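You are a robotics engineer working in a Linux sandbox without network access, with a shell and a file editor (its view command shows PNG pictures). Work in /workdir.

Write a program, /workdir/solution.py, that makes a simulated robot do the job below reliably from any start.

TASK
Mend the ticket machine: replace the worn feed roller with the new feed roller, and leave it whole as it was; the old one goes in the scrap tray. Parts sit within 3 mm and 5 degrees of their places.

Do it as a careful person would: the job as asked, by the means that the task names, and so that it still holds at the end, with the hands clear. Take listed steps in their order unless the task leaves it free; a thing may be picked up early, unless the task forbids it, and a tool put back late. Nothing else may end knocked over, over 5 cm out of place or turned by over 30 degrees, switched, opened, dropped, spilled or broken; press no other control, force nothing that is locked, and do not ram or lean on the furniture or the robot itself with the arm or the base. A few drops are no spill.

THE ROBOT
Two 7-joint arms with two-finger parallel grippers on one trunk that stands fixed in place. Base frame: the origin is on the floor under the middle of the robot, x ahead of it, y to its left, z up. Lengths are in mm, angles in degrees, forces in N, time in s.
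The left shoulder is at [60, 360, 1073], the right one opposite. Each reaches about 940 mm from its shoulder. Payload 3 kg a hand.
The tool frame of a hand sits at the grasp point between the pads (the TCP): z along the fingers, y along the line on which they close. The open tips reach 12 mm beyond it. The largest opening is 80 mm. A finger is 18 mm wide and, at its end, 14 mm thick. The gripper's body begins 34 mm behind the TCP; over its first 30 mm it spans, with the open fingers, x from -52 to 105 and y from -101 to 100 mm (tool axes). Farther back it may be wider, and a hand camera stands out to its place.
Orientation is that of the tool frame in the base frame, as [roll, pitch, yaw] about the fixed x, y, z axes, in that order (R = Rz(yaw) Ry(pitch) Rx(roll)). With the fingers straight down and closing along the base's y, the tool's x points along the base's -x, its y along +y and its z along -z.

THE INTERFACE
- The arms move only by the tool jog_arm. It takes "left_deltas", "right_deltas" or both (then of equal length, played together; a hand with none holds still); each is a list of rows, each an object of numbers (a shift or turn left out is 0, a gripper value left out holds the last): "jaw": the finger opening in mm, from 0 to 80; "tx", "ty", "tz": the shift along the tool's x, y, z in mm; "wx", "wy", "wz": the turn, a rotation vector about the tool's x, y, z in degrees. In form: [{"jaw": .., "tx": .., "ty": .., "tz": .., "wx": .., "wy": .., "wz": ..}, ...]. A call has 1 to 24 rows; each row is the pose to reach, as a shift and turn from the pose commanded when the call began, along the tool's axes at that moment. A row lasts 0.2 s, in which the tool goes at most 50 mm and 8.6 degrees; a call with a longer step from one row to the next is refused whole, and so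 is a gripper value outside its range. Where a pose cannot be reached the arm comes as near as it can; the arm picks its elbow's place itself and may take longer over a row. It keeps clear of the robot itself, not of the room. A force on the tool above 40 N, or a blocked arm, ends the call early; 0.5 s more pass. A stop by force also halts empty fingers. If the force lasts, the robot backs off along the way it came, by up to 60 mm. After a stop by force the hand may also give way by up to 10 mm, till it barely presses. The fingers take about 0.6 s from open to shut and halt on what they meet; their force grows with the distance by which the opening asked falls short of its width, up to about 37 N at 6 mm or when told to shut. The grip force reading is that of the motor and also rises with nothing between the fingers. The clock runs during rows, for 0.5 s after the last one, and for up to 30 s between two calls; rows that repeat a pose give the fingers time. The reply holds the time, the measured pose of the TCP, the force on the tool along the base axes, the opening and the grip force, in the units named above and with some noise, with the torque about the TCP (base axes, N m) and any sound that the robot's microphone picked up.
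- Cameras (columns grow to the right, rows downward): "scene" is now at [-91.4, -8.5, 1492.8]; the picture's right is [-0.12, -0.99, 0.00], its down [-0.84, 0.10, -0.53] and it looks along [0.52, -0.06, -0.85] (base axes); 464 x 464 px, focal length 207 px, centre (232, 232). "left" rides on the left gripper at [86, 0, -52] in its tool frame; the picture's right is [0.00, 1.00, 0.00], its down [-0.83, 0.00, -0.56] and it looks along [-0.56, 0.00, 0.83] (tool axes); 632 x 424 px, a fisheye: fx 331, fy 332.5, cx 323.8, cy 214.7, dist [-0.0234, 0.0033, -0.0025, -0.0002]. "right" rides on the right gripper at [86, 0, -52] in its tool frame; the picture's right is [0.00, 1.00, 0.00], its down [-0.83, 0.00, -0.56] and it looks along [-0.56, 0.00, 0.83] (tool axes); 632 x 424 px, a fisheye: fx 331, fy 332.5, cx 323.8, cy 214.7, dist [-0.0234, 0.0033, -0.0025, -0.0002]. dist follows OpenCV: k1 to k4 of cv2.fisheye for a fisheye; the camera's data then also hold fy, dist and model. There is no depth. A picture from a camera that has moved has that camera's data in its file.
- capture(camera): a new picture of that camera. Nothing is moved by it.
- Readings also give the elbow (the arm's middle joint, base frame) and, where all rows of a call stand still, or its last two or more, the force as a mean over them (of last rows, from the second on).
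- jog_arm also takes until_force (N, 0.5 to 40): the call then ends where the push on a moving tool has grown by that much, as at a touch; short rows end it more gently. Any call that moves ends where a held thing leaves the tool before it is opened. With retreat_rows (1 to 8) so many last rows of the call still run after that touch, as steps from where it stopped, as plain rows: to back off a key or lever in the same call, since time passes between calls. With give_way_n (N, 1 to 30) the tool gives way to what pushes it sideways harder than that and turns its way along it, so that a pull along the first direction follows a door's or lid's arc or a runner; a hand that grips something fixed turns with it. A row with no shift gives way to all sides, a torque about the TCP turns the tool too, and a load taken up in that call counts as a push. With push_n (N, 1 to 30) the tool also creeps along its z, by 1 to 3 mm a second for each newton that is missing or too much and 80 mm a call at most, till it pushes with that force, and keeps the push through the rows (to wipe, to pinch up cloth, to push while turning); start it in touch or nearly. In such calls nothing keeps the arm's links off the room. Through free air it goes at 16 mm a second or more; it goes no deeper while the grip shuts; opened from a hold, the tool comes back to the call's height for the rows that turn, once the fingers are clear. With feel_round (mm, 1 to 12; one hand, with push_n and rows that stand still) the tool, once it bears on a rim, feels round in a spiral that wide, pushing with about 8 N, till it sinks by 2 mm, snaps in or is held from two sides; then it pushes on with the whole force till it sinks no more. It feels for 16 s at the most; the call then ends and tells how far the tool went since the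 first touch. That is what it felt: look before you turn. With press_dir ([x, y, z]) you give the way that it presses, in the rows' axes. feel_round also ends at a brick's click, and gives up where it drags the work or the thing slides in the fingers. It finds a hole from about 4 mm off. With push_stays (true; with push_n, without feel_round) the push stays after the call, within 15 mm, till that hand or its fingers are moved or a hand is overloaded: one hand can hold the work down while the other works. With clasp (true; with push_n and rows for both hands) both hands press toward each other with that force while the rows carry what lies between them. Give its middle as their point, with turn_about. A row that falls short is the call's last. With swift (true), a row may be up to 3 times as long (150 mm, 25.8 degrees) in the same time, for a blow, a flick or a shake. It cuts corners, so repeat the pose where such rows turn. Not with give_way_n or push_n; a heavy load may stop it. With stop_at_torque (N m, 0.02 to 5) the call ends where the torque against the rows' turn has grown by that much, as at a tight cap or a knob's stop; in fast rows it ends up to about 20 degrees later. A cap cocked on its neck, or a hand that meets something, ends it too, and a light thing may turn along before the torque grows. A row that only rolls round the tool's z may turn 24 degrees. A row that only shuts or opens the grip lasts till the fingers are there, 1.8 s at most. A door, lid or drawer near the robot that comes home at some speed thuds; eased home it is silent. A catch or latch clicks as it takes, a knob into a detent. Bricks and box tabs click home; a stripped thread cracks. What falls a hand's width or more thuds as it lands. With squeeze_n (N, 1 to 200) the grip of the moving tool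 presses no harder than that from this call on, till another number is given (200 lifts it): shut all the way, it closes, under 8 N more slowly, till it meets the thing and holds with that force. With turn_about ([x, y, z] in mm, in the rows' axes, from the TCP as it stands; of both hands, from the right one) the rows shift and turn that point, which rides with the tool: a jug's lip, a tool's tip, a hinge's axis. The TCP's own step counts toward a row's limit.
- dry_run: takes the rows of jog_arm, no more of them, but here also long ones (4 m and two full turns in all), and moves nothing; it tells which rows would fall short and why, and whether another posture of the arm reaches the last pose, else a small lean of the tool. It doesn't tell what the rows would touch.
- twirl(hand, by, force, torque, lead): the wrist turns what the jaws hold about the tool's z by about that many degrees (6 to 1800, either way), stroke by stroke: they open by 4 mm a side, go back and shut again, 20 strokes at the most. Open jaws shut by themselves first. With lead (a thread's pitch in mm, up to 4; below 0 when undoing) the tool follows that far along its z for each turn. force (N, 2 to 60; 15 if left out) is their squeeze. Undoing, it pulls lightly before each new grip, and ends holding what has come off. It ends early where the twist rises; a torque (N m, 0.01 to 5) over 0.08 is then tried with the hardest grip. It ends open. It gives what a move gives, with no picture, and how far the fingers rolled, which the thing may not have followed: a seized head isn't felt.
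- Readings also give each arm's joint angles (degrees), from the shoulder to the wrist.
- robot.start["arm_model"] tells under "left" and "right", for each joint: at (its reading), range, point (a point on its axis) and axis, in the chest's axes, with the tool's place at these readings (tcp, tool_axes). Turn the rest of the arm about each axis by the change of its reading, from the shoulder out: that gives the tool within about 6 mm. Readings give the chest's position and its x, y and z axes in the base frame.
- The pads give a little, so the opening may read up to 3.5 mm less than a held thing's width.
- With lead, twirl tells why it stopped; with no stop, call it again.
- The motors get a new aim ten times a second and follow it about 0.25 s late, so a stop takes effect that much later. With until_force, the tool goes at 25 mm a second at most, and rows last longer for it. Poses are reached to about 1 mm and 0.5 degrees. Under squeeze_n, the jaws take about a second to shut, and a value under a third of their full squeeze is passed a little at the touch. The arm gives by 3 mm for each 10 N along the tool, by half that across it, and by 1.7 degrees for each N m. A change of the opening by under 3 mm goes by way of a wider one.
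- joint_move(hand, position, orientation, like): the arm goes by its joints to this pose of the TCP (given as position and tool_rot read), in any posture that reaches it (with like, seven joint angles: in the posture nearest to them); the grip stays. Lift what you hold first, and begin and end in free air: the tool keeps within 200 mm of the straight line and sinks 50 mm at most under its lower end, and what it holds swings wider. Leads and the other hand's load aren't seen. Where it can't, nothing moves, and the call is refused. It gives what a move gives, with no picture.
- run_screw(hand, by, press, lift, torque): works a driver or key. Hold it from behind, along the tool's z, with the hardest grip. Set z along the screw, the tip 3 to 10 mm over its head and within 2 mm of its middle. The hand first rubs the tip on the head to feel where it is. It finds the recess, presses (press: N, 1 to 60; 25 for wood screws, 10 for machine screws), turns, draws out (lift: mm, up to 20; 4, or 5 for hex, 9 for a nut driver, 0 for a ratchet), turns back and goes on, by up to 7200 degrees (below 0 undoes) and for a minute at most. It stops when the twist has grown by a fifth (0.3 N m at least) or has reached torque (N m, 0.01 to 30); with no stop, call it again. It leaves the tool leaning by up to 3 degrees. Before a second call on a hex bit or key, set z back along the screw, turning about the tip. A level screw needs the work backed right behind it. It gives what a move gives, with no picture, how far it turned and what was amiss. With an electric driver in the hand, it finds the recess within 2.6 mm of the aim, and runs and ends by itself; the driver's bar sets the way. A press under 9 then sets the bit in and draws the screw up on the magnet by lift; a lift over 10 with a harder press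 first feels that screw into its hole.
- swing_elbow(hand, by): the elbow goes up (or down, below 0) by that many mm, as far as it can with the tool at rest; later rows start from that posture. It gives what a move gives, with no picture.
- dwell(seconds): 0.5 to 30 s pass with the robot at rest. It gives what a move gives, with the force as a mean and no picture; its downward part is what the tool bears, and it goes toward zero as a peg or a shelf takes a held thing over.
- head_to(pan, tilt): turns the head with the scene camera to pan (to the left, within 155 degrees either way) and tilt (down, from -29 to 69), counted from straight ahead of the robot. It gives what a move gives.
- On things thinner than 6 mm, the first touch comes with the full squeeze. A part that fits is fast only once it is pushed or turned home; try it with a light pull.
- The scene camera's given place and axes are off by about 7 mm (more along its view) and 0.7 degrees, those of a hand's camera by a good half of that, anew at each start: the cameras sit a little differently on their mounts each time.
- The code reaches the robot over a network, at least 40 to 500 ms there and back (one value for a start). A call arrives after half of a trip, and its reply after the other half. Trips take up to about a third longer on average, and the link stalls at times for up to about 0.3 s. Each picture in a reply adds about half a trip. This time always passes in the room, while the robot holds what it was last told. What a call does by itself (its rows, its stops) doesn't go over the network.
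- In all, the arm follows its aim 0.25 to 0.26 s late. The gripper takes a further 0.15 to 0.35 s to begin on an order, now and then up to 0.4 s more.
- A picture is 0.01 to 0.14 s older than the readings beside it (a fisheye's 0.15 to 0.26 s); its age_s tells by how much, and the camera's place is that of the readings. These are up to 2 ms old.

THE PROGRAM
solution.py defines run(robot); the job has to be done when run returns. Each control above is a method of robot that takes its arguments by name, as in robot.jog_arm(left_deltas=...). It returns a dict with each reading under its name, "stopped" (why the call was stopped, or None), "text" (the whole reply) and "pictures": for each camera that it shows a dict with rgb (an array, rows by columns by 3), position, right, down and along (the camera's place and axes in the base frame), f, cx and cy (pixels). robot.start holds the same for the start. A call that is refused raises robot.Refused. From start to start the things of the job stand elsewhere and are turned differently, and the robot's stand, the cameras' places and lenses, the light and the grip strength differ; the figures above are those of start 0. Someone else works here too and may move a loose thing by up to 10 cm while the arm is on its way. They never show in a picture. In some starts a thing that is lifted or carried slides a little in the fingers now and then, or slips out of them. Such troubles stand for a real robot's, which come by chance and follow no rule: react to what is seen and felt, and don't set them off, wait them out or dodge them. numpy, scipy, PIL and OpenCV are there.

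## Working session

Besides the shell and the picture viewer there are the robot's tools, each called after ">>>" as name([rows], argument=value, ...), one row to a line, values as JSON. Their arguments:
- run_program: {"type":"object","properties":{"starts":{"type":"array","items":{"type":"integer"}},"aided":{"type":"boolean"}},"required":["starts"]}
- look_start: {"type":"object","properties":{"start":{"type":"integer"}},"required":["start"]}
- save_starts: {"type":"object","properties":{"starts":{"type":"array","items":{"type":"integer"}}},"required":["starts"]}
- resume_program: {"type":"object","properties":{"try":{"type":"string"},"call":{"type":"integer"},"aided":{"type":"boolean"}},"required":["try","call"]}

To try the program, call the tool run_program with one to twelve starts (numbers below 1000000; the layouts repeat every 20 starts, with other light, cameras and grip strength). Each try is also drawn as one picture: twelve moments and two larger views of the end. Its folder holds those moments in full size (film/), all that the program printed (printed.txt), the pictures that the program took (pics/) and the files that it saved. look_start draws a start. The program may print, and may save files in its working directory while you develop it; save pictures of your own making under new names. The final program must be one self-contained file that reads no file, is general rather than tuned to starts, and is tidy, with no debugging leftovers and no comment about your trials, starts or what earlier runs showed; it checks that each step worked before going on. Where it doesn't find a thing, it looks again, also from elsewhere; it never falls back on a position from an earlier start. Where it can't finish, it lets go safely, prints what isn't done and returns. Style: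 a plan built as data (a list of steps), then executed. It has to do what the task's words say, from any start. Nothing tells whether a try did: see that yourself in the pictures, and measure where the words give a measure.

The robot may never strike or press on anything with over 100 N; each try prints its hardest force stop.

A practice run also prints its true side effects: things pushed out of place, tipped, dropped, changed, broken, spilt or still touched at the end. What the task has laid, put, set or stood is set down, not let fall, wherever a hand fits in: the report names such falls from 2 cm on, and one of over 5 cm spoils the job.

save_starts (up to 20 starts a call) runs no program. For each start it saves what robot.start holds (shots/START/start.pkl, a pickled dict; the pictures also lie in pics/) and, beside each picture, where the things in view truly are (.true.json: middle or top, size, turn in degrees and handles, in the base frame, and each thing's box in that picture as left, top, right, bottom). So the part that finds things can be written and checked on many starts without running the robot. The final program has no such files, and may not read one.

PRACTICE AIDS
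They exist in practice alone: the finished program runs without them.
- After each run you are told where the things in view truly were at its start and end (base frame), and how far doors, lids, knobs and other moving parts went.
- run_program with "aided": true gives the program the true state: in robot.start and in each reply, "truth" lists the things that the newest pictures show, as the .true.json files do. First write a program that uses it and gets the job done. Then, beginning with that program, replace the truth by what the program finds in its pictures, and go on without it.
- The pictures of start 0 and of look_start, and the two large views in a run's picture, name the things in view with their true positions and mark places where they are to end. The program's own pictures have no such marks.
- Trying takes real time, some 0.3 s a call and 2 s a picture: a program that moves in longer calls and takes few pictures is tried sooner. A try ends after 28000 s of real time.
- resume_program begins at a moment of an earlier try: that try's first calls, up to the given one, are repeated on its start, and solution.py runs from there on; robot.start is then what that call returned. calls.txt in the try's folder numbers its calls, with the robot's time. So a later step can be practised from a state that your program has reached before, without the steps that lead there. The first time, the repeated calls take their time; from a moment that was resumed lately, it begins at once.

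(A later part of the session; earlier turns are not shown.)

```bash
cd /workdir && cat src/c_hand.py src/d_things.py
```

```text
# ---------------------------------------------------------------- the hand

YAW_RANGE = (-245.0, 55.0)      # of the left hand with its fingers down
SHOULDER = (60.0, 360.0)        # of the left arm
WRIST = (0.0, 0.0, -207.0)      # in the tool frame
REACH = (350.0, 750.0)          # how far from the shoulder the wrist is neither cramped nor stretched


class Setback(Exception):
    """An attempt went wrong, but another may work."""


class Stuck(Exception):
    """A step can't be done."""


def hand_yaw(tool):
    """The tool's heading, counted within the wrist's range."""
    middle = np.mean(YAW_RANGE)
    return middle + wrap(heading(tool) - middle)


def is_in_range(tool):
    return YAW_RANGE[0] < hand_yaw(tool) < YAW_RANGE[1]


def within_reach(tool):
    """The tool pose, shifted on its level if the arm needs that."""
    outward = apply(tool, WRIST)[:2] - SHOULDER
    return shift(*(unit(outward) * np.clip(norm(outward), *REACH) - outward)) @ tool


def between(start, end, share):
    """A tool pose part of the way from one to another, turning the way that the wrist can."""
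    def split(tool):
        yaw = hand_yaw(tool)
        return np.r_[tool[:3, 3], to_vector(turn('z', -yaw) @ tool @ DOWN)[3:], yaw]

    values = (1 - share) * split(start) + share * split(end)
    return pose(values[:3]) @ turn('z', values[6]) @ from_vector(np.r_[0, 0, 0, values[3:6]]) @ DOWN


def stages(start, end, length, angle):
    """Tool poses from one to another, no farther apart than that length and angle."""
    halfway = to_vector(inv(start) @ between(start, end, 0.5))
    count = int(2 * max(norm(halfway[:3]) / length, norm(halfway[3:]) / angle)) + 1
    return [between(start, end, (k + 1) / count) for k in range(count)]


class Hand:
    def __init__(self, robot, side):
        self.robot, self.side, self.reply = robot, side, robot.start
        self.aim, self.sound = self.pose, ''
        self.mount = inv(self.pose) @ camera_pose(robot.start['pictures'][side])

    def reading(self, name):
        return self.reply[f'{self.side}_{name}']

    @property
    def pose(self):
        axes = Rotation.from_euler('xyz', self.reading('tool_rot'), degrees=True).as_matrix()
        return pose(self.reading('position'), axes)

    @property
    def gap(self):
        return self.reading('finger_gap')

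    @property
    def is_twisted(self):
        return abs(self.reading('joint angles')[2]) > 45

    @property
    def heard_catch(self):
        """Whether the last sound was that of a catch that takes. One that lets go pops."""
        return self.sound.endswith('snap')

    def listen(self, reply):
        self.sound = str(reply.get('heard') or self.sound)

    def is_at(self, tool):
        miss = to_vector(inv(tool) @ self.pose)
        return norm(miss[:3]) < (5 if self.reply.get('stopped') else 9) and norm(miss[3:]) < 3.5

    def untwist(self):
        """Brings the arm back to a plain posture with its elbow up. The hand must be in free air."""
        x, y = self.pose[:2, 3] - SHOULDER
        bearing = float(np.degrees(np.arctan2(-y, x)))
        with suppress(self.robot.Refused):
            self.reply = self.robot.joint_move(
                hand=self.side, position=self.reading('position'), orientation=self.reading('tool_rot'),
                like=[bearing, 0, 0, 125, 0, 60, bearing + float(hand_yaw(self.pose))])
        self.aim = self.pose
        log('  ! untwist', self.reading('joint angles'))  #DBG

    def play(self, poses, jaw=None, **options):
        """One call through the poses. Tells whether it ran to its end."""
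        rows = [dict(zip(('tx', 'ty', 'tz', 'wx', 'wy', 'wz'), to_vector(inv(self.aim) @ tool).tolist()))
                for tool in poses]
        if jaw is not None:
            rows[0]['jaw'] = jaw
        try:
            self.reply = self.robot.jog_arm(**{f'{self.side}_deltas': rows}, **options)
        except self.robot.Refused as refusal:
            raise Setback(f'a move was refused ({refusal})') from refusal
        self.listen(self.reply)
        ended = not self.reply['stopped'] and self.is_at(poses[-1])
        log('   jog', len(rows), jaw, options, 't', self.reply['time'], 'at', self.pose[:3, 3], round(hand_yaw(self.pose), 1), 'err', to_vector(inv(poses[-1]) @ self.pose), 'F', self.reading('force'), 'gap', self.gap, self.reply['stopped'] or '', self.reply.get('heard', ''))  #DBG
        # The next rows start from the last aim, which the arm misses a little: half of that is made up for.
        self.aim = between(poses[-1], self.pose, 0.5) if ended and 'push_n' not in options else self.pose
        return ended

    def move(self, *waypoints, step=45.0, jaw=None, **options):
        """Goes straight through the waypoints and rests there. Tells whether it got there."""
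        poses = [tool for start, end in zip((self.aim, *waypoints), waypoints)
                 for tool in stages(start, end, step, 7.5)]
        poses.append(poses[-1])
        return all(self.play(poses[k:k + 20], jaw, **options) for k in range(0, len(poses), 20))

    def set_jaw(self, jaw):
        self.play([self.aim] * 4, jaw)

    def push_down(self, force, stroke=np.zeros(3), **options):
        """Presses straight down, and goes along the stroke meanwhile."""
        poses = [pose(share * stroke) @ self.aim for share in np.linspace(0, 1, 6 + int(norm(stroke) / 4))]
        self.play(poses, push_n=force, press_dir=(-self.aim[2, :3]).tolist(), **options)

    def look(self):
        reply = self.robot.capture(camera=self.side)
        self.listen(reply)
        if reply.get('heard'): log('  ! heard in capture', reply['heard'])  #DBG
        self.count = getattr(self, 'count', -1) + 1  #DBG
        pickle.dump({**self.reply, **reply, 'mount': self.mount}, open(f'v{self.count:02d}.pkl', 'wb')); log('   view', self.count)  #DBG
        self.truth = reply.get('truth', [])  #DBG
        return View(reply['pictures'][self.side], self.pose, self.mount, [(hand_solids(self.gap), self.pose)])

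    def viewpoint(self, target, yaw, pitch, distance):
        """The tool pose from which the camera looks at the target, down at that pitch and from that distance."""
        camera = pose(target) @ turn('z', yaw) @ turn('y', pitch - CAMERA_PITCH) @ DOWN @ pose(axes=self.mount[:3, :3])
        return within_reach(camera @ shift(z=-distance) @ inv(self.mount))


# ---------------------------------------------------------------- what is known of the things

LYING = (5, 5, 0, 0, 0, 3)          # spreads of a guess: of a thing on a known level,
SET_DOWN = (4, 4, 1, 2, 2, 4)       # of one that the hand has let go,
ANYHOW = (5, 5, 5, 6, 6, 6)         # of one that may lie in any way,
GRIPPED = (4, 0.5, 3, 1, 6, 1)      # and, in the tool's axes, of one between the fingers

# Ways in which a part may have moved in the fingers
SLIDES = (np.eye(4), shift(x=6), shift(x=-6), shift(z=5), turn('y', 14), turn('y', -14))
SWINGS = tuple(turn('y', side * angle) for angle in (28, 42, 56, 70, 84) for side in (1, -1))


class Thing:
    """Something with a shape and a pose. It may ride on a holder: the machine or the hand."""
    yaws, heights, stances, spread = range(-90, 90, 6), (0,), (np.eye(4),), LYING

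    def __init__(self, name, solids, pattern=None, outline=None):
        self.name, self.solids, self.pattern, self.outline = name, solids, pattern, outline or solids
        self.holder, self.local = None, None

    @property
    def pose(self):
        return self.local if self.holder is None else self.holder.pose @ self.local

    @property
    def place(self):
        return self.pose[:3, 3]

    def put(self, frame, holder=None):
        self.holder, self.local = holder, frame if holder is None else inv(holder.pose) @ frame


class Machine(Thing):
    yaws, heights = range(-45, 46, 5), (AXLE_HEIGHT,)


# A way to grip a part of some width, to let it go, or to drag it by some stroke
Choice = namedtuple('Choice', 'tool cost opening width stroke', defaults=(None, None))


# A part offers its grips as Choices, and its ways of lying or sitting as (pose, cost).
# Its slant in a pose is the angle by which it would drop to rest on the desk.

class Clip(Thing):
    yaws, heights, spread = range(0, 180, 15), range(10, 80, 10), ANYHOW
    stances = (np.eye(4), turn('x', 90), *(turn('z', yaw) @ turn('y', 90) for yaw in (0, 45, 90, 135)))
    slides_along = [0, 1, 2]

    def __init__(self, side):
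        super().__init__(f'{side} clip', CLIP, CLIP_PATTERN)
        self.side, self.seat = side, SEATS[side]

    @staticmethod
    def slant(frame):
        return np.degrees(np.arccos(min(np.abs(frame[2, :3]).max(), 1)))

    def grips(self):
        """Across its length if possible. A tipped clip is gripped askew, so that the hand can then stand it up."""
        top, grips = self.pose[:3, 2], []
        for k, sign, tilt, back in itertools.product(range(3), (1, -1), range(-50, 51, 5), (5.5, 8, 11)):
            if abs(self.pose[2, k]) < 0.5:
                tool = upright(self.place, sign * self.pose[:3, k]) @ turn('y', tilt) @ DOWN @ shift(z=-back)
                askew = lean(-tool[:3, :3].T @ top) - 90 * (lean(top) > 135)
                righting = 68 if tool[:3, 0] @ top > 0 else 46      # less where the camera has to go down
                cost = 8 * k + (sign < 0) + 1.2 * back + 0.25 * askew + min(1.5 * max(askew - righting, 0), 30)
                width = 2 * CLIP_SIZE[k]
                grips += [Choice(tool, cost + extra, width + play, width) for play, extra in ((16, 0), (8, 4), (5, 8))]
        return grips

    def in_seat(self):
        return [(self.seat, 0), (self.seat @ turn('z', 180), 1)]

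    def lying(self):
        """Turned about the line on which the fingers close: as near to upright as it will safely come to rest."""
        ways = [pose(axes=(DOWN @ turn('y', tilt) @ self.local)[:3, :3]) for tilt in np.arange(-50, 51, 2.5)]
        return [(way, 0.4 * self.slant(way) + 60 * round(lean(way[:3, 2]) / 90)) for way in ways if self.slant(way) < 26]


class Roller(Thing):
    yaws, heights, spread = range(0, 360, 6), (8, 19, 30, 40, 50, 60), ANYHOW
    stances = tuple(turn('z', yaw) @ turn('x', slope) for yaw in (0, 180) for slope in (0, -12, 12))
    seat, slides_along = np.eye(4), [1]

    @staticmethod
    def slant(frame):
        return abs(90 - lean(frame[:3, 1]))

    def grips(self):
        """Round the rubber, if possible with the camera over the gear. In a tight spot an end will do."""
        frame, grips = upright(self.place, self.pose[:3, 1]), []
        holds = [(along, 0.04 * abs(along), 2 * ROLLER_RADIUS) for along in (0, 8, 16, 24, 33, -12, -24, -33)]
        holds += [(62, 9, 15), (-54, 9, 6)]
        slants = [(0, 5, 0), (0, 8, 4), *((pitch, 8, 9) for pitch in (-35, -20, 20, 35))]
        for (along, cost, width), (pitch, back, extra), roll, yaw in itertools.product(
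                holds, slants, (0, -3, 3, -6, 6, -9, 9, -12, 12, -16, 16, -21, 21), (-90, 90)):
            tool = frame @ shift(y=along) @ turn('y', roll) @ turn('x', pitch) @ turn('z', yaw) @ DOWN @ shift(z=-back)
            cost += extra + 6 * (yaw > 0)
            grips += [Choice(tool, cost, width + 8, width), Choice(tool, cost + 5, width + 5, width)]
        return grips

    def in_seat(self):
        return [(turn('y', roll), 0) for roll in range(0, 360, 3)]

    def lying(self):
        """Level, or else with one end down if it hangs in the fingers."""
        return [(turn('x', slope) @ way, abs(slope)) for slope in (0, -25, 25, -50, 50) for way, _ in self.in_seat()]
```

```bash
cd /workdir && sed -n 215,262p src/e_job.py; echo ------; cat src/a_shapes.py
```

```text
                part.put(frame, self.hand)
            log('  measure', round(share, 2), 'change', change, 'held', self.tell(part))  #DBG

    def survey(self):
        """Maps where the desk ends, and its clutter. Gives a grid on it, and the room on bare desk at each point."""
        cell, origin = 4.0, self.machine.place
        grid = plan_grid(origin + (0, 200, 0), 320, self.desk, cell)
        wood = np.max([flatten([view], ['wood'], grid)['wood'] for view in self.desk_views], 0) > 0.3
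        zenith = origin + (0, 0, 1e5)
        covers = cast(zenith, unit(grid.reshape(-1, 3) - zenith), self.scene(*self.riders(self.hand)))[0]
        covered = np.isfinite(covers).reshape(wood.shape)
        clear = cv2.morphologyEx(np.uint8(wood | covered), cv2.MORPH_CLOSE, np.ones((11, 11))) > 0
        self.margins = Clutter(grid, clear, np.inf)
        self.clutter = [Clutter(grid, clear | (grid[..., 0] < origin[0] + 115), self.desk + CLUTTER_HEIGHT)]
        return grid, cell * distance_transform_edt(wood & ~covered)

    def free_place(self):
        """A patch of bare desk, well away from the edge, the machine and anything unknown."""
        grid, room = self.survey()
        distance = norm(grid - apply(self.machine.pose, (35, 0, -AXLE_HEIGHT)), axis=-1)
        cost = 0.5 * distance + 10 * np.maximum(70 - room, 0) + 4 * np.maximum(135 - self.clutter[0].room, 0)
        cost += 3 * np.maximum(REACH[0] - norm(grid[..., :2] - SHOULDER, axis=-1), 0)
        cost += 3 * np.maximum(grid[..., 0] - self.work_limit, 0)
        cost += sum(np.maximum(100 - norm(grid[..., :2] - tool[:2, 3], axis=-1), 0) for tool in self.blocked)
        cost[(room < 35) | (distance < 190)] = np.inf
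        best = np.unravel_index(np.argmin(cost), cost.shape)
        log('  free place', grid[best], room[best], self.clutter[0].room[best])  #DBG
        if np.isinf(cost[best]):
            raise Stuck('there is no free place on the desk')
        return grid[best]

    # ------------------------------------------------------------ handling

    def strokes(self, part):
        """The shortest level shifts of a part, each way, that keep it on the desk and leave room to grip it."""
        start, points, strokes = part.pose, apply(part.pose, skin(part.solids)) + (0, 0, 2), []
        axes = [axis for axis in start[:3, part.slides_along].T if abs(axis[2]) < 0.75]
        for way in [sign * unit(axis * (1, 1, 0)) for axis in axes for sign in (1, -1)]:
            for length in (15, 25, 35, 50):
                swept = np.vstack([points + step * way for step in range(5, length + 1, 5)])
                part.put(pose(length * way) @ start)
                if clearances(swept, self.obstacles(part)).min() < -1.5 or self.margins.distance(part.place[None]) < 25:
                    break
                if self.roomiest(part.grips(), part)[1] > 0.9:
                    strokes.append((length + 4) * way)
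                    break
        part.put(start)
        return strokes
------
"""Mends the ticket machine: clips off, worn roller to the scrap tray, new roller in, clips on.

The left hand does the work. Things are found by their colours in the pictures and measured by
fitting the outlines of their shapes. Lengths are in mm, angles in degrees, poses 4 x 4 matrices.
"""
import itertools
from collections import namedtuple
from contextlib import suppress
import pickle, os  #DBG

import cv2
import numpy as np
from numpy.linalg import inv, norm
from scipy.ndimage import distance_transform_edt, gaussian_filter1d, map_coordinates, maximum_filter
from scipy.spatial.transform import Rotation
np.set_printoptions(precision=2, suppress=True, linewidth=200)  #DBG
def log(*a):  #DBG
    with open('log.txt', 'a') as f: print(*a, file=f)  #DBG


# ---------------------------------------------------------------- poses

def pose(place=(0, 0, 0), axes=np.eye(3)):
    result = np.eye(4)
    result[:3, :3], result[:3, 3] = axes, place
    return result


def shift(x=0, y=0, z=0):
    return pose((x, y, z))


def turn(axis, angle):
    return pose(axes=Rotation.from_euler(axis, angle, degrees=True).as_matrix())


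def from_vector(vector):
    """The pose of a shift and a rotation vector."""
    return pose(vector[:3], Rotation.from_rotvec(vector[3:], degrees=True).as_matrix())


def to_vector(frame):
    return np.r_[frame[:3, 3], Rotation.from_matrix(frame[:3, :3]).as_rotvec(degrees=True)]


def apply(frame, points):
    return np.asarray(points, float) @ frame[:3, :3].T + frame[:3, 3]


def unit(vectors):
    return vectors / np.maximum(norm(vectors, axis=-1, keepdims=True), 1e-9)


def heading(frame):
    """The turn about the vertical, told by where the frame's y points."""
    return np.degrees(np.arctan2(-frame[0, 1], frame[1, 1]))


def wrap(angle):
    return (angle + 180) % 360 - 180


def lean(direction):
    """The angle between a direction and straight up."""
    return np.degrees(np.arccos(np.clip(direction[2], -1, 1)))


def upright(place, y_axis):
    """The pose with that y whose z is as near to straight up as can be."""
    x_axis = unit(np.cross(y_axis, (0, 0, 1)))
    return pose(place, np.c_[x_axis, y_axis, np.cross(x_axis, y_axis)])


# ---------------------------------------------------------------- solids
# A solid with a "look" has an outline that can be fitted; one without only hides and obstructs.

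class Box:
    """A box whose edges along the given axes are sharp enough to be fitted."""

    def __init__(self, low, high, look=None, bevel=0.0, sharp=(0, 1, 2)):
        self.low, self.high = np.array(low, float), np.array(high, float)
        self.look, self.bevel, self.sharp = look, bevel, sharp

    def moved(self, *by):
        return Box(self.low + by, self.high + by, self.look, self.bevel, self.sharp)

    def distance(self, points):
        out = np.maximum(self.low - points, points - self.high)
        return norm(np.maximum(out, 0), axis=-1) + np.minimum(out.max(-1), 0)

    def skin(self, spacing=5.0):
        axes = [np.linspace(a, b, round((b - a) / spacing) + 2) for a, b in zip(self.low, self.high)]
        points = np.stack(np.meshgrid(*axes), -1).reshape(-1, 3)
        return points[self.distance(points) > -1e-6]

    def hit(self, eye, rays):
        """How far each ray goes till it meets the solid."""
        inset = 0.4 * self.bevel + 0.05
        a, b = (self.low + inset - eye) / rays, (self.high - inset - eye) / rays
        enter, leave = np.minimum(a, b).max(-1), np.maximum(a, b).min(-1)
        return np.where((enter < leave) & (leave > 0), enter, np.inf)

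    def outline(self, eye):
        """Points on the outline as seen from the eye, and their outward normals."""
        middle, half = (self.low + self.high) / 2, (self.high - self.low) / 2 - self.bevel
        points, normals = [np.zeros((0, 3))], [np.zeros((0, 3))]
        for k, a, b in itertools.product(self.sharp, (-1, 1), (-1, 1)):
            i, j = (k + 1) % 3, (k + 2) % 3
            edge, normal = middle.copy(), np.zeros(3)
            edge[[i, j]] += a * half[i], b * half[j]
            sight = eye - edge
            if (a * sight[i] > 0) == (b * sight[j] > 0) or half[k] < 1.5:
                continue
            normal[[i, j]] = sight[j], -sight[i]
            normal = unit(normal) * np.sign(a * normal[i] + b * normal[j])
            along = np.linspace(-1, 1, int(np.clip(half[k] * 1.2, 4, 24))) * (half[k] - 1)
            points.append(edge + self.bevel * normal + np.outer(along, np.eye(3)[k]))
            normals.append(np.tile(normal, (len(along), 1)))
        return np.vstack(points), np.vstack(normals)


class Cylinder:
    """A cylinder along y."""

    def __init__(self, start, end, radius, look=None, x=0, z=0):
        self.start, self.end, self.radius, self.look = start, end, radius, look
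        self.centre = np.array([x, 0, z], float)

    def moved(self, x, y, z):
        return Cylinder(self.start + y, self.end + y, self.radius, self.look, self.centre[0] + x, self.centre[2] + z)

    @staticmethod
    def ring(angles):
        return np.c_[np.cos(angles), np.zeros(len(angles)), np.sin(angles)]

    def distance(self, points):
        x, y, z = np.moveaxis(points - self.centre, -1, 0)
        out = np.stack([np.hypot(x, z) - self.radius, np.maximum(self.start - y, y - self.end)], -1)
        return norm(np.maximum(out, 0), axis=-1) + np.minimum(out.max(-1), 0)

    def skin(self, spacing=5.0):
        ring = self.centre + self.radius * self.ring(np.arange(12) * np.pi / 6)
        count = int((self.end - self.start) / spacing) + 2
        return np.vstack([ring + (0, y, 0) for y in np.linspace(self.start, self.end, count)])

    def hit(self, eye, rays):
        x, y, z = eye - self.centre
        flat = rays[:, 0] ** 2 + rays[:, 2] ** 2
        nearest = -(x * rays[:, 0] + z * rays[:, 2]) / flat
        depth = nearest ** 2 - (x * x + z * z - (self.radius - 0.05) ** 2) / flat
        half = np.sqrt(np.maximum(depth, 0))
        a, b = (self.start + 0.05 - y) / rays[:, 1], (self.end - 0.05 - y) / rays[:, 1]
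        enter = np.maximum(nearest - half, np.minimum(a, b))
        leave = np.minimum(nearest + half, np.maximum(a, b))
        return np.where((enter < leave) & (leave > 0), enter, np.inf)

    def outline(self, eye):
        eye, axis = eye - self.centre, np.array([0.0, 1, 0])
        facing = np.arctan2(eye[2], eye[0])
        seen = np.arccos(min(self.radius / np.hypot(eye[0], eye[2]), 1))
        along = np.linspace(self.start + 1.2, self.end - 1.2, int(np.clip((self.end - self.start) / 2, 3, 40)))
        points, normals = [], []
        for angle in (facing - seen, facing + seen):
            out = self.ring(np.full(len(along), angle))
            points.append(self.radius * out + np.outer(along, axis))
            normals.append(out)
        spread = np.linspace(-0.85, 0.85, 14)
        for y, side in ((self.start, -1), (self.end, 1)):
            end_seen = side * (eye[1] - y) > 0
            out = self.ring(facing + (np.pi + spread * (np.pi - seen) if end_seen else spread * seen))
            rim = self.radius * out + y * axis
            normal = unit(np.cross(np.cross(out, axis), eye - rim))
            points.append(rim)
            normals.append(normal * np.sign(np.sum(normal * (out + side * axis), 1))[:, None])
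        return np.vstack(points) + self.centre, np.vstack(normals)


class Clutter:
    """Whatever may stand, up to a height, on those points of a level grid that aren't known to be clear."""

    def __init__(self, grid, clear, top):
        self.corner, self.cell, self.top = grid[0, 0, :2], grid[1, 0, 0] - grid[0, 0, 0], top
        self.room = self.cell * (distance_transform_edt(clear) - distance_transform_edt(~clear))

    def distance(self, points):
        cells = np.moveaxis(points[..., :2] - self.corner, -1, 0) / self.cell
        return np.maximum(map_coordinates(self.room, cells, order=1, mode='nearest'), points[..., 2] - self.top)


def cast(eye, rays, scene):
    """The distance to, and the solid of, each ray's first hit in a list of (solids, pose)."""
    nearest, struck = np.full(len(rays), np.inf), np.full(len(rays), None)
    for solids, frame in scene:
        local_eye, local_rays = apply(inv(frame), eye), rays @ frame[:3, :3] + 1e-9
        for solid in solids:
            reach = solid.hit(local_eye, local_rays)
            struck[reach < nearest] = solid
            nearest = np.minimum(nearest, reach)
    return nearest, struck


def clearances(points, scene):
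    """How near the points, or each set of points, come to each solid of the scene."""
    return np.array([solid.distance(local).min(-1) for solids, frame in scene
                     for local in [apply(inv(frame), points)] for solid in solids])


def crowding(room):
    """A cost for clearances that are small or lacking."""
    return np.sum(np.maximum(5 - room, 0) ** 2 / 8 + 12 * np.maximum(1 - room, 0), axis=0)


def skin(solids):
    return np.vstack([solid.skin() for solid in solids])


# ---------------------------------------------------------------- the things
# The machine's origin is the middle of its roller: x runs to its back, y to its gears.
# A roller's gear is at +y. A clip is open toward -z. The tray's origin is under its middle.

AXLE_HEIGHT = 51.0      # of the machine's roller over the desk
DECK, POST_TOP, POST_Y = -11.0, 11.0, 49.5
SEATS = {'gear side': shift(0, POST_Y, 15), 'far side': shift(0, -POST_Y, 15)}
POST = [Box((-12.8, -4.8, DECK), (-3.6, 4.8, 10.8), 'black'), Box((3.6, -4.8, DECK), (12.8, 4.8, 10.8), 'black'),
        Box((-4, -4.8, DECK), (4, 4.8, -3), 'black')]
MACHINE = [Box((-40, -70, DECK - 2.5), (110, 70, DECK), 'steel', 1.2),
           Box((-39.5, -69.5, -AXLE_HEIGHT), (109.5, 69.5, DECK - 2.5)),
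           Cylinder(-40, 40, 25, x=82, z=13),                                               # paper roll
           Box((60, 41, DECK), (104, 44, 24)), Box((60, -44, DECK), (104, -41, 24)),        # its cheeks
           Cylinder(38, 59, 8.5, x=31, z=-3), Cylinder(60, 65, 8, x=15.5, z=-2),            # motor, drive gear
           *(part.moved(0, y, 0) for y in (POST_Y, -POST_Y) for part in POST)]
CLIP_SIZE = np.array([16.4, 8.4, 10.0])
CLIP = [Box(-CLIP_SIZE, CLIP_SIZE, 'green', 1.7)]
SPINDLE = [Cylinder(39, 43.2, 5, 'white'), Cylinder(-43.2, -39, 5, 'white'), Cylinder(-55, 60, 3),
           Cylinder(60, 64.7, 7.4, 'white')]
ROLLER_RADIUS = 8.4
NEW_ROLLER = [Cylinder(-38.5, 38.5, ROLLER_RADIUS, 'rubber'), *SPINDLE]
WORN_ROLLER = [Cylinder(-38.5, 38.5, ROLLER_RADIUS, 'any'), *SPINDLE]
CRADLE_HEIGHT = 19.0    # of the new roller over the desk
CRADLE = [Box((-14, -55, -CRADLE_HEIGHT), (14, 55, -15)),
          *(Box((x, y, -15), (x + 10, y + 8, 4)) for x in (-14, 4) for y in (-53.5, 45.5))]
TRAY_FLOOR = 4.0
TRAY_OUTLINE = [Box((-32.9, -79.9, 2), (32.9, 79.9, 22.5), 'red', 2.0, sharp=(0, 1))]
TRAY = [Box((-33, -80, 0), (33, 80, TRAY_FLOOR)),
        *(Box((x, -80, 0), (x + 3, 80, 22)) for x in (-33, 30)),
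        *(Box((-33, y, 0), (33, y + 3, 22)) for y in (-80, 77))]

DOWN = turn('y', 180)   # the tool with its fingers down and its camera toward the robot
TIPS = 12.0             # how far the fingers reach beyond the tool's origin
CAMERA_PITCH = 56.0     # how steeply the hand's camera then looks down


def hand_solids(gap):
    """The gripper in the tool frame: finger tips, finger roots, body, rear block and camera."""
    g = gap / 2
    return [Box((-9, g, -10), (9, g + 14, TIPS)), Box((-9, -g - 14, -10), (9, -g, TIPS)),
            Box((-11, g + 3, -34), (11, g + 26, -12)), Box((-11, -g - 26, -34), (11, -g - 3, -12)),
            Box((-22, -101, -90), (22, 101, -34)), Box((-52, -17, -80), (-22, 17, -45))]


CAMERA_BODY = Box((72, -14, -78), (105, 14, -40))
```

```bash
cd /workdir && cat src/b_vision.py; cat src/f_fault.py; ls runs | tail -20
```

```text
# ---------------------------------------------------------------- pictures

def ramp(values, low, high):
    return np.clip((values - low) / (high - low), 0, 1)


def camera_pose(picture):
    axes = np.array([picture['right'], picture['down'], picture['along']], float).T
    return pose(picture['position'], Rotation.from_matrix(axes).as_matrix())


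class View:
    """A picture, with the pose of what carries its camera, the camera's pose on that, and what is in front of it."""

    def __init__(self, picture, carrier, mount, foreground=()):
        self.rgb = picture['rgb'].astype(np.float32)
        self.focal = np.array([picture['f'], picture.get('fy', picture['f'])])
        self.centre, self.dist = np.array([picture['cx'], picture['cy']]), picture.get('dist')
        self.carrier, self.mount, self.foreground = carrier, mount, list(foreground)
        r, g, b = np.moveaxis(cv2.GaussianBlur(self.rgb, (0, 0), 0.6), -1, 0)
        total = r + g + b + 20
        green = ramp((g - r) / total, 0.05, 0.11) * ramp((g - b) / total, -0.01, 0.03)
        red = ramp((r - 2 * g + b) / total, 0.1, 0.2)
        wood = ramp((g - b) / total, 0.07, 0.14) * ramp((r - g) / total, 0, 0.04) * (1 - red)
        grey = 1 - ramp(np.hypot(r - g, g - b) / total, 0.08, 0.13)
        light = ramp(np.log(total / np.percentile(total, 90)), -0.95, -0.35)
        self.cues = {'green': green, 'red': red, 'wood': wood, 'grey': grey, 'pale': grey * light,
                     'dark': grey * (1 - light), 'tan': grey * light * ramp((r - b) / total, 0, 0.04)}

    @property
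    def frame(self):
        return self.carrier @ self.mount

    @property
    def eye(self):
        return self.frame[:3, 3]

    def project(self, points, mount=None):
        local = apply(inv(self.frame if mount is None else self.carrier @ mount), points)
        if self.dist is None:
            return local[:, :2] / np.maximum(local[:, 2:], 1e-6) * self.focal + self.centre
        radius = np.maximum(norm(local[:, :2], axis=1), 1e-9)
        angle = np.arctan2(radius, local[:, 2])
        bent = angle * np.polyval([*self.dist[::-1], 1], angle ** 2)
        return local[:, :2] * (bent / radius)[:, None] * self.focal + self.centre

    def contains(self, pixels, margin=3):
        height, width = self.rgb.shape[:2]
        inside = np.all((pixels > margin) & (pixels < (width - margin, height - margin)), axis=1)
        return inside & (norm(pixels - self.centre, axis=1) < 0.52 * width)

    def sample(self, image, pixels):
        return map_coordinates(image, [pixels[..., 1], pixels[..., 0]], order=1, mode='nearest')

    def hidden(self, points, scene=()):
        """Which points lie out of the picture, or behind the foreground or the scene's solids."""
        reach, _ = cast(self.eye, unit(points - self.eye), [*self.foreground, *scene])
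        return (reach < norm(points - self.eye, axis=1) - 0.5) | ~self.contains(self.project(points))

    def edges(self, pixels, normals, look, reach):
        """How far along each normal an edge of that look lies, and how strong it is."""
        steps = np.arange(-reach - 2, reach + 2.01, 0.5)
        line = pixels[:, None] + steps[:, None] * normals[:, None]
        across = (normals[:, ::-1] * (-1, 1))[:, None]
        colours = np.stack([np.mean([self.sample(self.rgb[..., c], line + k * across) for k in (-1, 0, 1)], 0)
                            for c in range(3)], -1)
        fall = -2 * gaussian_filter1d(colours, 1.5, axis=1, order=1, mode='nearest')
        slope = norm(fall, axis=-1) if look == 'any' else fall @ LOOKS[look]
        near = slope * np.exp(-0.5 * (steps / (0.9 * reach)) ** 2)
        rows, peak = np.arange(len(pixels)), np.argmax(near[:, 3:-3], axis=1) + 3
        for _ in range(2):
            peak += np.argmax([slope[rows, peak + k] for k in (-1, 0, 1)], axis=0) - 1
        a, b, c = (slope[rows, peak + k] for k in (-1, 0, 1))
        found = steps[peak] + 0.25 * np.clip((a - c) / np.minimum(a - 2 * b + c, -1e-6), -1, 1)
        return found, np.where((b >= a) & (b >= c), b, 0)


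# The mix of red, green and blue that falls off from a solid to what lies around it.
LOOKS = {'green': (-0.8, 1, -0.2), 'red': (0.6, -1.2, 0.6), 'steel': (-1, 0, 1), 'white': (0, 0, 1),
         'black': (-0.33, -0.33, -0.33), 'rubber': (-1, -0.1, 0.5)}


# ---------------------------------------------------------------- finding things
# A pattern lists (cue, weight, height, rectangles); a rectangle is (x0, x1, y0, y1) in the thing's frame.

def mirrored(x0, x1, y0, y1):
    return [(x0, x1, y0, y1), (-x1, -x0, y0, y1)]


def machine_pattern(seats):
    pattern = [('pale', 0.3, DECK, [(-38, -16, -68, 68), (16, 50, -68, 34)]),
               ('pale', -0.3, DECK, [(-54, -44, -68, 68), (-38, 50, 74, 84), (-38, 50, -84, -74)]),
               ('pale', 0.1, 36, [(68, 96, -38, 38)])]
    for name, seat in SEATS.items():
        y = seat[1, 3]
        pattern.append(('green', 0.3, 20, [(-15, 15, y - 7, y + 7)]) if name in seats
                       else ('dark', 0.3, 3, [(-12, 12, y - 4, y + 4)]))
    return pattern


def roller_pattern(cue):
    return [(cue, 0.7, 0, [(-6, 6, -36, 36)]), (cue, -0.7, 0, mirrored(10, 15, -36, 36)),
            ('pale', 0.15, 0, [(-6, 6, 60, 65)]), ('pale', 0.15, 0, [(-4, 4, 39, 44), (-4, 4, -44, -39)]),
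            (cue, -0.3, 0, mirrored(5, 9, 45, 58) + mirrored(5, 9, -58, -45))]


TRAY_PATTERN = [('red', 1, 18, [(-30, 30, -77, 77)]),
                ('red', -1, 18, mirrored(38, 46, -77, 77) + [(-30, 30, 85, 93), (-30, 30, -93, -85)])]
CLIP_PATTERN = [('green', 1, 0, [(-15, 15, -7, 7)]),
                ('green', -0.5, 0, mirrored(24, 30, -10, 10) + [(-15, 15, 18, 24), (-15, 15, -24, -18)])]


def plan_grid(centre, radius, height, cell):
    steps = np.arange(-radius, radius + cell / 2, cell)
    x, y = np.meshgrid(centre[0] + steps, centre[1] + steps, indexing='ij')
    return np.stack([x, y, np.full_like(x, height)], -1)


def flatten(views, cues, grid, scene=()):
    """Each cue as it would lie on a grid of points: its mean over the views that see a point."""
    points = grid.reshape(-1, 3)
    sights = [(view, view.project(points), ~view.hidden(points, scene)) for view in views]
    count = np.maximum(sum(seen * 1 for *_, seen in sights), 1)
    return {cue: np.float32(sum(view.sample(view.cues[cue], pixels) * seen for view, pixels, seen in sights) / count)
            .reshape(grid.shape[:2]) for cue in cues}


def search(views, pattern, centre, radius, yaws, heights, scene=(), cell=3.0):
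    """The scores and upright poses of a pattern's best few matches within a radius, the best first."""
    extent = int(max(np.hypot(max(map(abs, r[:2])), max(map(abs, r[2:])))
                     for *_, rectangles in pattern for r in rectangles) / cell) + 1
    grid, offsets = plan_grid(centre, radius + extent * cell, 0, cell), plan_grid((0, 0), extent * cell, 0, cell)
    cues, rises = {cue for cue, *_ in pattern}, {rise for _, _, rise, _ in pattern}
    maps = {height + rise: flatten(views, cues, grid + (0, 0, height + rise), scene)
            for height in heights for rise in rises}
    peaks = []
    for yaw in yaws:
        x, y, _ = np.moveaxis(apply(turn('z', -yaw), offsets), -1, 0)
        masks = [sum(ramp(np.minimum(x - x0, x1 - x), -cell / 2, cell / 2)
                     * ramp(np.minimum(y - y0, y1 - y), -cell / 2, cell / 2) for x0, x1, y0, y1 in rectangles)
                 for *_, rectangles in pattern]
        for height in heights:
            score = sum(weight * cv2.matchTemplate(maps[height + rise][cue], np.float32(mask / mask.sum()), cv2.TM_CCORR)
                        for (cue, weight, rise, _), mask in zip(pattern, masks))
            summits = np.argwhere((score == maximum_filter(score, 7)) & (score > 0.1))
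            peaks += [(score[i, j], *grid[i + extent, j + extent, :2], height, yaw) for i, j in summits]
    best = []
    for score, x, y, z, yaw in sorted(peaks, reverse=True)[:500]:
        if len(best) < 3 and all(norm(frame[:2, 3] - (x, y)) > 20 for _, frame in best):
            best.append((score, shift(x, y, z) @ turn('z', yaw)))
    return best


def match_outline(view, solids, frame, others, reach):
    """The outline's points that should show, with the edge found near each: its place, normal and strength."""
    scene, eye, matches = [(solids, frame), *others, *view.foreground], view.eye, []
    for solid in solids:
        if solid.look is None:
            continue
        points, normals = solid.outline(apply(inv(frame), eye))
        world, outward = apply(frame, points), normals @ frame[:3, :3].T
        pixels, distance = view.project(world), norm(world - eye, axis=1)
        shown = view.contains(pixels, reach) & (cast(eye, unit(world - 0.9 * outward - eye), scene)[1] == solid)
        for step in (0.3, 1.2):
            behind, what = cast(eye, unit(world + step * outward - eye), scene)
            shown &= (behind > distance - 2) & np.array([getattr(s, 'look', None) != solid.look for s in what], bool)
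        if shown.any():
            across = unit(view.project(world + 0.1 * outward) - pixels)[shown]
            found, strength = view.edges(pixels[shown], across, solid.look, reach)
            trust = (strength > 2) * (0.3 if solid.look == 'steel' else 1.0)
            matches.append(np.c_[points[shown], pixels[shown] + found[:, None] * across, across, trust])
    return np.vstack(matches) if matches else np.zeros((0, 8))


def fit(views, solids, guess, spread, others=(), reaches=(12, 6, 3, 2), axes=np.eye(3), calibrate=False):
    """Fits a thing's outline to the views, from a guess with the given spread along and about the axes.

    Returns its pose and the share of its outline that lies on edges. With calibrate, the hand camera's
    place on its mount is fitted too, and left in the views.
    """
    spread = np.r_[spread, np.array([4, 4, 4, 0.5, 0.5, 0.5]) * calibrate]
    free, mount, pivot = np.flatnonzero(spread), views[0].mount, pose(guess[:3, 3], axes)
    state, share = np.zeros(12), 0.0

    def placed(values):
        return pivot @ from_vector(values[:6]) @ inv(pivot) @ guess

    def misses(values):
        frame, moved = placed(values), mount @ from_vector(values[6:])
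        return np.concatenate([np.sum((view.project(apply(frame, m[:, :3]), moved) - m[:, 3:5]) * m[:, 5:7], 1)
                               for view, m in zip(views, matches)])

    for reach in reaches:
        matches = [match_outline(view, solids, placed(state), others, reach) for view in views]
        trust = np.concatenate([m[:, 7] for m in matches])
        if np.count_nonzero(trust) < 12:
            return guess, 0.0
        miss = misses(state)
        slopes = np.stack([(misses(state + 1e-3 * np.eye(12)[k]) - miss) / 1e-3 for k in free], 1)
        stiffness, step = 1 / spread[free] ** 2, np.zeros(len(free))
        for scale in np.geomspace(reach, max(reach / 5, 0.5), 10):
            weights = trust / (1 + ((miss + slopes @ step) / scale) ** 2)
            step = -np.linalg.solve(slopes.T @ (slopes * weights[:, None]) + np.diag(stiffness),
                                    slopes.T @ (weights * miss) + stiffness * state[free])
        state[free] += step
        share = np.mean((trust > 0) & (np.abs(miss + slopes @ step) < 1.3))
        for view in views:
            view.mount = mount @ from_vector(state[6:])
    return placed(state), share


def hollowness(views, frame, side, scene):
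    """How much darker than its rim the middle of a clip's top (side 1) or bottom (-1) shows; None if unseen."""
    along, z = np.linspace(-11, 11, 9), side * CLIP_SIZE[2]
    middle = apply(frame, [(x, y, z) for x in along for y in (-3, 0, 3)])
    rim = apply(frame, [(x, y, z) for x in along for y in (-6.8, 6.8)])
    contrasts = []
    for view in views:
        facing = side * frame[:3, 2] @ unit(view.eye - middle.mean(0))
        if facing > 0.3 and view.hidden(middle, scene).mean() < 0.5:
            inner, outer = (np.median(view.sample(view.rgb[..., 1], view.project(points))) for points in (middle, rim))
            contrasts.append(np.log((outer + 1) / (inner + 1)))
    return np.mean(contrasts) if contrasts else None


# ------------- test rig (practice only): self-made faults
import random
_rng = random.Random(os.urandom(8))
_travel, _approach, _init = Job.travel, Job.approach, Job.__init__
def _newinit(self, robot):
    _init(self, robot)
    self.faults = [_rng.choice(g) for g in FAULTS]
    self.carries = {}
    log('  ! faults', self.faults); print('faults', self.faults)
def _drop(self, part):
    self.hand.set_jaw(min(self.hand.gap + 14, 80)); self.hand.move(shift(z=25) @ self.hand.aim); self.hand.set_jaw(0)
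    log('  ! injected drop', part.name, part.place)
    part.put(shift(z=-25) @ part.pose); raise Setback('injected drop')
def _newtravel(self, goal, jaw=None):
    for part in self.riders(self.hand):
        n = self.carries[part.name] = self.carries.get(part.name, 0) + 1
        for f in self.faults:
            if f[0] in ('drop', 'tip') and f[1] == part.name and f[2] == n:
                self.faults.remove(f)
                if f[0] == 'drop':
                    mid = between(self.hand.aim, goal, _rng.uniform(*f[3]))
                    mid[2, 3] = max(self.hand.aim[2, 3], goal[2, 3])
                    _travel(self, mid)
                else:
                    low = min(self.hand.aim, goal, key=lambda t: t[2, 3]).copy(); low[2, 3] = self.desk + f[4]
                    _travel(self, low @ turn('y', f[3]))
                _drop(self, part)
    _travel(self, goal, jaw)
def _newapproach(self, thing, goal, jaw=None):
    n = self.carries['@' + thing.name] = self.carries.get('@' + thing.name, 0) + 1
    for f in self.faults:
        if f[0] == 'belief' and f[1] == thing.name and f[2] == n:
            a, r = _rng.uniform(*f[3]), _rng.uniform(30, 100)
            d = shift(r * np.cos(np.radians(a)), r * np.sin(np.radians(a)))
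            thing.put(d @ thing.pose @ turn('z', _rng.uniform(-20, 20)))
            log('  ! injected belief', thing.name, d[:2, 3])
    _approach(self, thing, goal, jaw)
Job.__init__, Job.travel, Job.approach = _newinit, _newtravel, _newapproach
017_start6
018_start25
018_start26
018_start27
018_start28
019_start27
020_start7
021_start40
021_start41
021_start42
021_start43
021_start44
021_start45
022_start1
023_start40
023_start41
023_start42
023_start43
023_start44
023_start45
```

```bash
cd /workdir && sed -n 262,278p src/e_job.py; grep -n "^ *!" runs/023_start43/log.txt | cut -c1-200 | head -60; cat dg.py
```

```text
        return strokes

    def drag_free(self, part):
        """Drags a part out of a tight spot, with the shut finger tips on its top, if there is a way to."""
        points, drags = apply(part.pose, skin(part.solids)) - part.place, []
        for stroke, share, tilt, yaw in itertools.product(
                self.strokes(part), (0, 0.4, -0.4), (0, 15, -15), range(0, 360, 45)):
            tips = upright(part.place, unit(stroke)) @ shift(y=share * (points @ unit(stroke)).max())
            tips = tips @ shift(z=points[:, 2].max() + 0.2 * abs(tilt)) @ turn('y', tilt) @ turn('z', yaw)
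            drags.append(Choice(tips @ DOWN @ shift(z=-TIPS), 0.1 * norm(stroke) + 5 * abs(share), 0, stroke=stroke))
        drag, room = self.roomiest(drags, part)
        if room > 0:
            log('  ! drag', drag.stroke, room)  #DBG
            self.approach(part, inv(part.pose) @ shift(z=HOVER) @ drag.tool, drag.opening)
            self.move(shift(z=7) @ drag.tool, step=6, until_force=6)
            self.hand.move(shift(z=-6) @ drag.tool, step=1.5, until_force=2)
            self.hand.push_down(4, drag.stroke)
1:  ! faults [('drop', 'gear side clip', 2, (0.3, 0.9)), ('drop', 'new roller', 1, (0.1, 0.8))]
16:  ! spot 0.95 0.96 scrap tray [346.8 161.9 791.3] yaw 78.7 lean 0 TRUE off [ 0.8 -0.1  0.3] yaw -101.0 tilt 0 [0.95 0.95 0.51 0.51]
18:  ! spot 0.97 0.76 new roller [362.3  53.8 799.5] yaw 89.7 lean 90 TRUE off [ 0.3 -0.2  0.5] yaw -90.0 tilt 90 [0.97 0.97 0.97 0.97 0.97 0.97 0.82 0.82 0.82 0.82 0.82 0.82]
106:  ! injected drop new roller [356.     4.64 886.53]
107:  ! setback injected drop
116:  ! spot 0.95 0.73 new roller [380.3  13.6 788.4] yaw 93.8 lean 90 TRUE off [ 0.3 -0.4 -0.6] yaw -86.0 tilt 90 [0.95 0.95 0.95 0.95 0.94 0.95 0.79 0.79 0.79 0.79 0.79 0.79 0.61 0.61 0.63 0.62 0.61
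123:  ! spot 0.86 0.74 new roller [379.9  13.9 788.7] yaw 93.6 lean 90 TRUE off [-0.1 -0.1 -0.3] yaw -86.0 tilt 90 [0.86 0.86 0.86 0.86 0.86 0.86 0.71 0.71 0.71 0.71 0.71 0.71 0.86 0.86]
134:  ! drag [-53.89  -3.39  -0.  ] 0.6047624688300459
141:  ! setback the new roller had to be dragged free
150:  ! spot 0.98 0.75 new roller [362.1  11.9 788.1] yaw 93.9 lean 90 TRUE off [ 1.1 -0.1  0.1] yaw -86.0 tilt 90 [0.98 0.98 0.98 0.98 0.98 0.98 0.8  0.8  0.8  0.8  0.8  0.79 0.57 0.57 0.57 0.57 0.48
157:  ! spot 0.91 0.77 new roller [361.5  12.2 788.8] yaw 93.9 lean 90 TRUE off [0.5 0.2 0.8] yaw -86.0 tilt 90 [0.91 0.91 0.91 0.9  0.9  0.9  0.75 0.75 0.75 0.75 0.75 0.75 0.9  0.9 ]
166:  ! drag [-28.93  -1.95  -0.  ] 0.38236162371197224
171:  ! setback the hand did not get where it should
180:  ! spot 0.9 0.76 new roller [362.   12.  787.5] yaw 94.0 lean 89 TRUE off [ 1.   0.  -0.5] yaw -86.0 tilt 90 [0.89 0.9  0.89 0.89 0.89 0.9  0.76 0.76 0.76 0.76 0.75 0.76 0.17 0.16 0.   0.07 0.18 
187:  ! spot 0.9 0.77 new roller [361.8  12.2 788.6] yaw 93.8 lean 90 TRUE off [0.8 0.2 0.6] yaw -86.0 tilt 90 [0.9  0.9  0.9  0.9  0.9  0.9  0.74 0.74 0.74 0.74 0.74 0.74 0.9  0.9 ]
196:  ! drag [-28.94  -1.92   0.  ] 0.20726793207084881
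201:  ! setback the hand did not get where it should
210:  ! spot 0.93 0.76 new roller [361.9  12.  787.7] yaw 93.9 lean 90 TRUE off [ 0.9 -0.  -0.3] yaw -86.0 tilt 90 [0.92 0.92 0.91 0.92 0.93 0.93 0.75 0.75 0.75 0.75 0.75 0.75]
217:  ! spot 0.88 0.78 new roller [361.4  12.3 789.3] yaw 93.7 lean 90 TRUE off [0.4 0.3 1.3] yaw -86.0 tilt 90 [0.88 0.88 0.88 0.87 0.88 0.88 0.74 0.74 0.73 0.73 0.74 0.74 0.88 0.88]
226:  ! drag [-28.94  -1.86  -0.  ] 0.11646579853120897
231:  ! setback the hand did not get where it should
240:  ! spot 0.91 0.79 new roller [361.7  12.1 787.7] yaw 93.9 lean 90 TRUE off [ 0.7  0.1 -0.3] yaw -86.0 tilt 90 [0.91 0.91 0.89 0.89 0.91 0.91 0.75 0.75 0.75 0.75 0.75 0.75 0.5  0.37 0.51 0.49 0.51
247:  ! spot 0.89 0.78 new roller [361.7  12.2 788.4] yaw 93.9 lean 90 TRUE off [0.7 0.2 0.4] yaw -86.0 tilt 90 [0.89 0.89 0.89 0.89 0.89 0.89 0.75 0.75 0.75 0.75 0.75 0.75 0.89 0.89]
256:  ! drag [-28.93  -1.96   0.  ] 0.06225856613964709
261:  ! setback the hand did not get where it should
270:  ! spot 0.92 0.73 new roller [361.9  12.2 787.8] yaw 93.9 lean 90 TRUE off [ 0.9  0.2 -0.2] yaw -86.0 tilt 90 [0.92 0.92 0.92 0.92 0.92 0.92 0.8  0.79 0.8  0.79 0.8  0.79 0.56 0.55 0.57 0.58 0.59
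277:  ! spot 0.88 0.77 new roller [361.7  12.3 788.7] yaw 93.8 lean 90 TRUE off [0.7 0.3 0.7] yaw -86.0 tilt 90 [0.88 0.88 0.88 0.88 0.88 0.87 0.73 0.73 0.73 0.73 0.73 0.73 0.88 0.88]
286:  ! drag [-28.94  -1.94  -0.  ] 0.14995083430346767
291:  ! setback the hand did not get where it should
300:  ! spot 0.88 0.78 new roller [361.9  11.9 787.8] yaw 93.8 lean 89 TRUE off [ 0.9 -0.1 -0.2] yaw -86.0 tilt 90 [0.87 0.87 0.87 0.88 0.88 0.88 0.74 0.75 0.75 0.75 0.74 0.75 0.18 0.16 0.15 0.08 0.19
307:  ! spot 0.87 0.77 new roller [361.4  12.2 788.6] yaw 93.8 lean 90 TRUE off [0.4 0.2 0.6] yaw -86.0 tilt 90 [0.87 0.87 0.87 0.87 0.87 0.87 0.73 0.73 0.73 0.73 0.73 0.73 0.87 0.87]
316:  ! drag [-28.94  -1.93   0.  ] 0.36604336533065407
321:  ! setback the hand did not get where it should
330:  ! spot 0.93 0.78 new roller [361.9  12.  787.6] yaw 93.9 lean 89 TRUE off [ 0.9  0.  -0.4] yaw -86.0 tilt 90 [0.92 0.92 0.92 0.92 0.93 0.93 0.81 0.81 0.8  0.8  0.81 0.81]
337:  ! spot 0.88 0.77 new roller [361.6  12.3 788.9] yaw 93.8 lean 90 TRUE off [0.6 0.3 0.9] yaw -86.0 tilt 90 [0.88 0.88 0.88 0.88 0.88 0.88 0.74 0.74 0.74 0.74 0.74 0.74 0.88 0.88]
346:  ! drag [-28.94  -1.92  -0.  ] 0.46872791490378063
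351:  ! setback the hand did not get where it should
360:  ! spot 0.94 0.76 new roller [362.1  12.1 787.5] yaw 93.8 lean 89 TRUE off [ 1.1  0.1 -0.5] yaw -86.0 tilt 90 [0.94 0.94 0.94 0.93 0.94 0.94 0.79 0.79 0.79 0.79 0.79 0.79 0.19 0.14 0.11 0.13 0.17
367:  ! spot 0.89 0.77 new roller [361.6  12.2 788.3] yaw 93.9 lean 90 TRUE off [0.6 0.2 0.3] yaw -86.0 tilt 90 [0.89 0.89 0.89 0.89 0.89 0.88 0.74 0.74 0.74 0.74 0.74 0.74 0.89 0.89]
381:  ! setback the hand did not get where it should
391:  ! spot 0.88 0.74 new roller [361.7  12.4 787.6] yaw 93.8 lean 90 TRUE off [ 0.7  0.4 -0.4] yaw -86.0 tilt 90 [0.88 0.88 0.88 0.88 0.88 0.88 0.77 0.77 0.77 0.77 0.77 0.77 0.55 0.55 0.56 0.56 0.53
398:  ! spot 0.89 0.78 new roller [361.5  12.4 788.9] yaw 93.6 lean 90 TRUE off [0.5 0.4 0.9] yaw -86.0 tilt 90 [0.89 0.89 0.89 0.89 0.89 0.89 0.74 0.74 0.74 0.75 0.74 0.74 0.89 0.89]
407:  ! drag [-28.94  -1.84  -0.  ] 0.07862002775250687
412:  ! setback the hand did not get where it should
421:  ! spot 0.93 0.77 new roller [362.   12.4 788.3] yaw 93.6 lean 90 TRUE off [1.  0.4 0.3] yaw -86.0 tilt 90 [0.93 0.93 0.93 0.93 0.93 0.93 0.77 0.77 0.77 0.77 0.77 0.77]
428:  ! spot 0.89 0.78 new roller [361.6  12.5 788.6] yaw 93.5 lean 90 TRUE off [0.6 0.5 0.6] yaw -86.0 tilt 90 [0.89 0.89 0.89 0.88 0.89 0.89 0.76 0.76 0.76 0.76 0.76 0.76 0.89 0.89]
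437:  ! drag [-28.95  -1.78  -0.  ] 0.14130270885588914
444:  ! setback the new roller had to be dragged free
445:  ! STUCK the new roller did not get to the machine
import sys,re
d,a,b=sys.argv[1],int(sys.argv[2]),int(sys.argv[3]); view=0; last=''
for l in open(f'runs/{d}/log.txt'):
    l=re.sub(r' +',' ',l.strip()).replace('np.float64','').replace('[ ','[').replace(' ]',']')
    if l.startswith('view'): view=int(l.split()[1]); continue
    if not a<=view<=b: continue
    if l.startswith('jog'): last=l; continue
    if l.startswith('! spot') and 'fail' not in l: l=l[:l.rindex('[')]
    if l.startswith('measure'):
        if 'held' not in l and 'REJ' not in l and 'clip' not in l and 'roller' not in l: continue
    if l.startswith('roomiest'): l=re.sub(r'(\.\d)\d+',r'\1',l)
    if 'did not get where' in l:
        m=re.search(r'at (\[.*?\]) (\S+) err (\[.*?\]) F (\[.*?\]) gap (\S+) ?(.*)',last); l=f'BLOCKED at {m.group(1)} yaw {m.group(2)} err {m.group(3)} gap {m.group(5)} {m.group(6)[28:75]}'
    print(f'v{view}',l.replace('TRUE off','T').replace('measure','m').replace(' change','').replace(' side clip',''))
```

```bash
cd /workdir && for d in runs/023_*; do echo $d; grep -E "^   jog|! press " $d/log.txt | grep -oE "(snap|pop|thud)[a-z, ]*$|! press " | tr '\n' '|'; echo; done; ls runs/023_start43 | head -20
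```

```text
runs/023_start40
pop|pop|snap|snap|
runs/023_start41
pop|pop|thud|snap|snap|
runs/023_start42
pop|pop|snap|snap|
runs/023_start43
pop|pop|
runs/023_start44
pop|pop|! press |snap|snap|
runs/023_start45
pop|pop|snap|snap|
calls.txt
film
film.png
log.txt
pics
printed.txt
solution.py
v00.pkl
v01.pkl
v02.pkl
v03.pkl
v04.pkl
v05.pkl
v06.pkl
v07.pkl
v08.pkl
v09.pkl
v10.pkl
v11.pkl
v12.pkl
```

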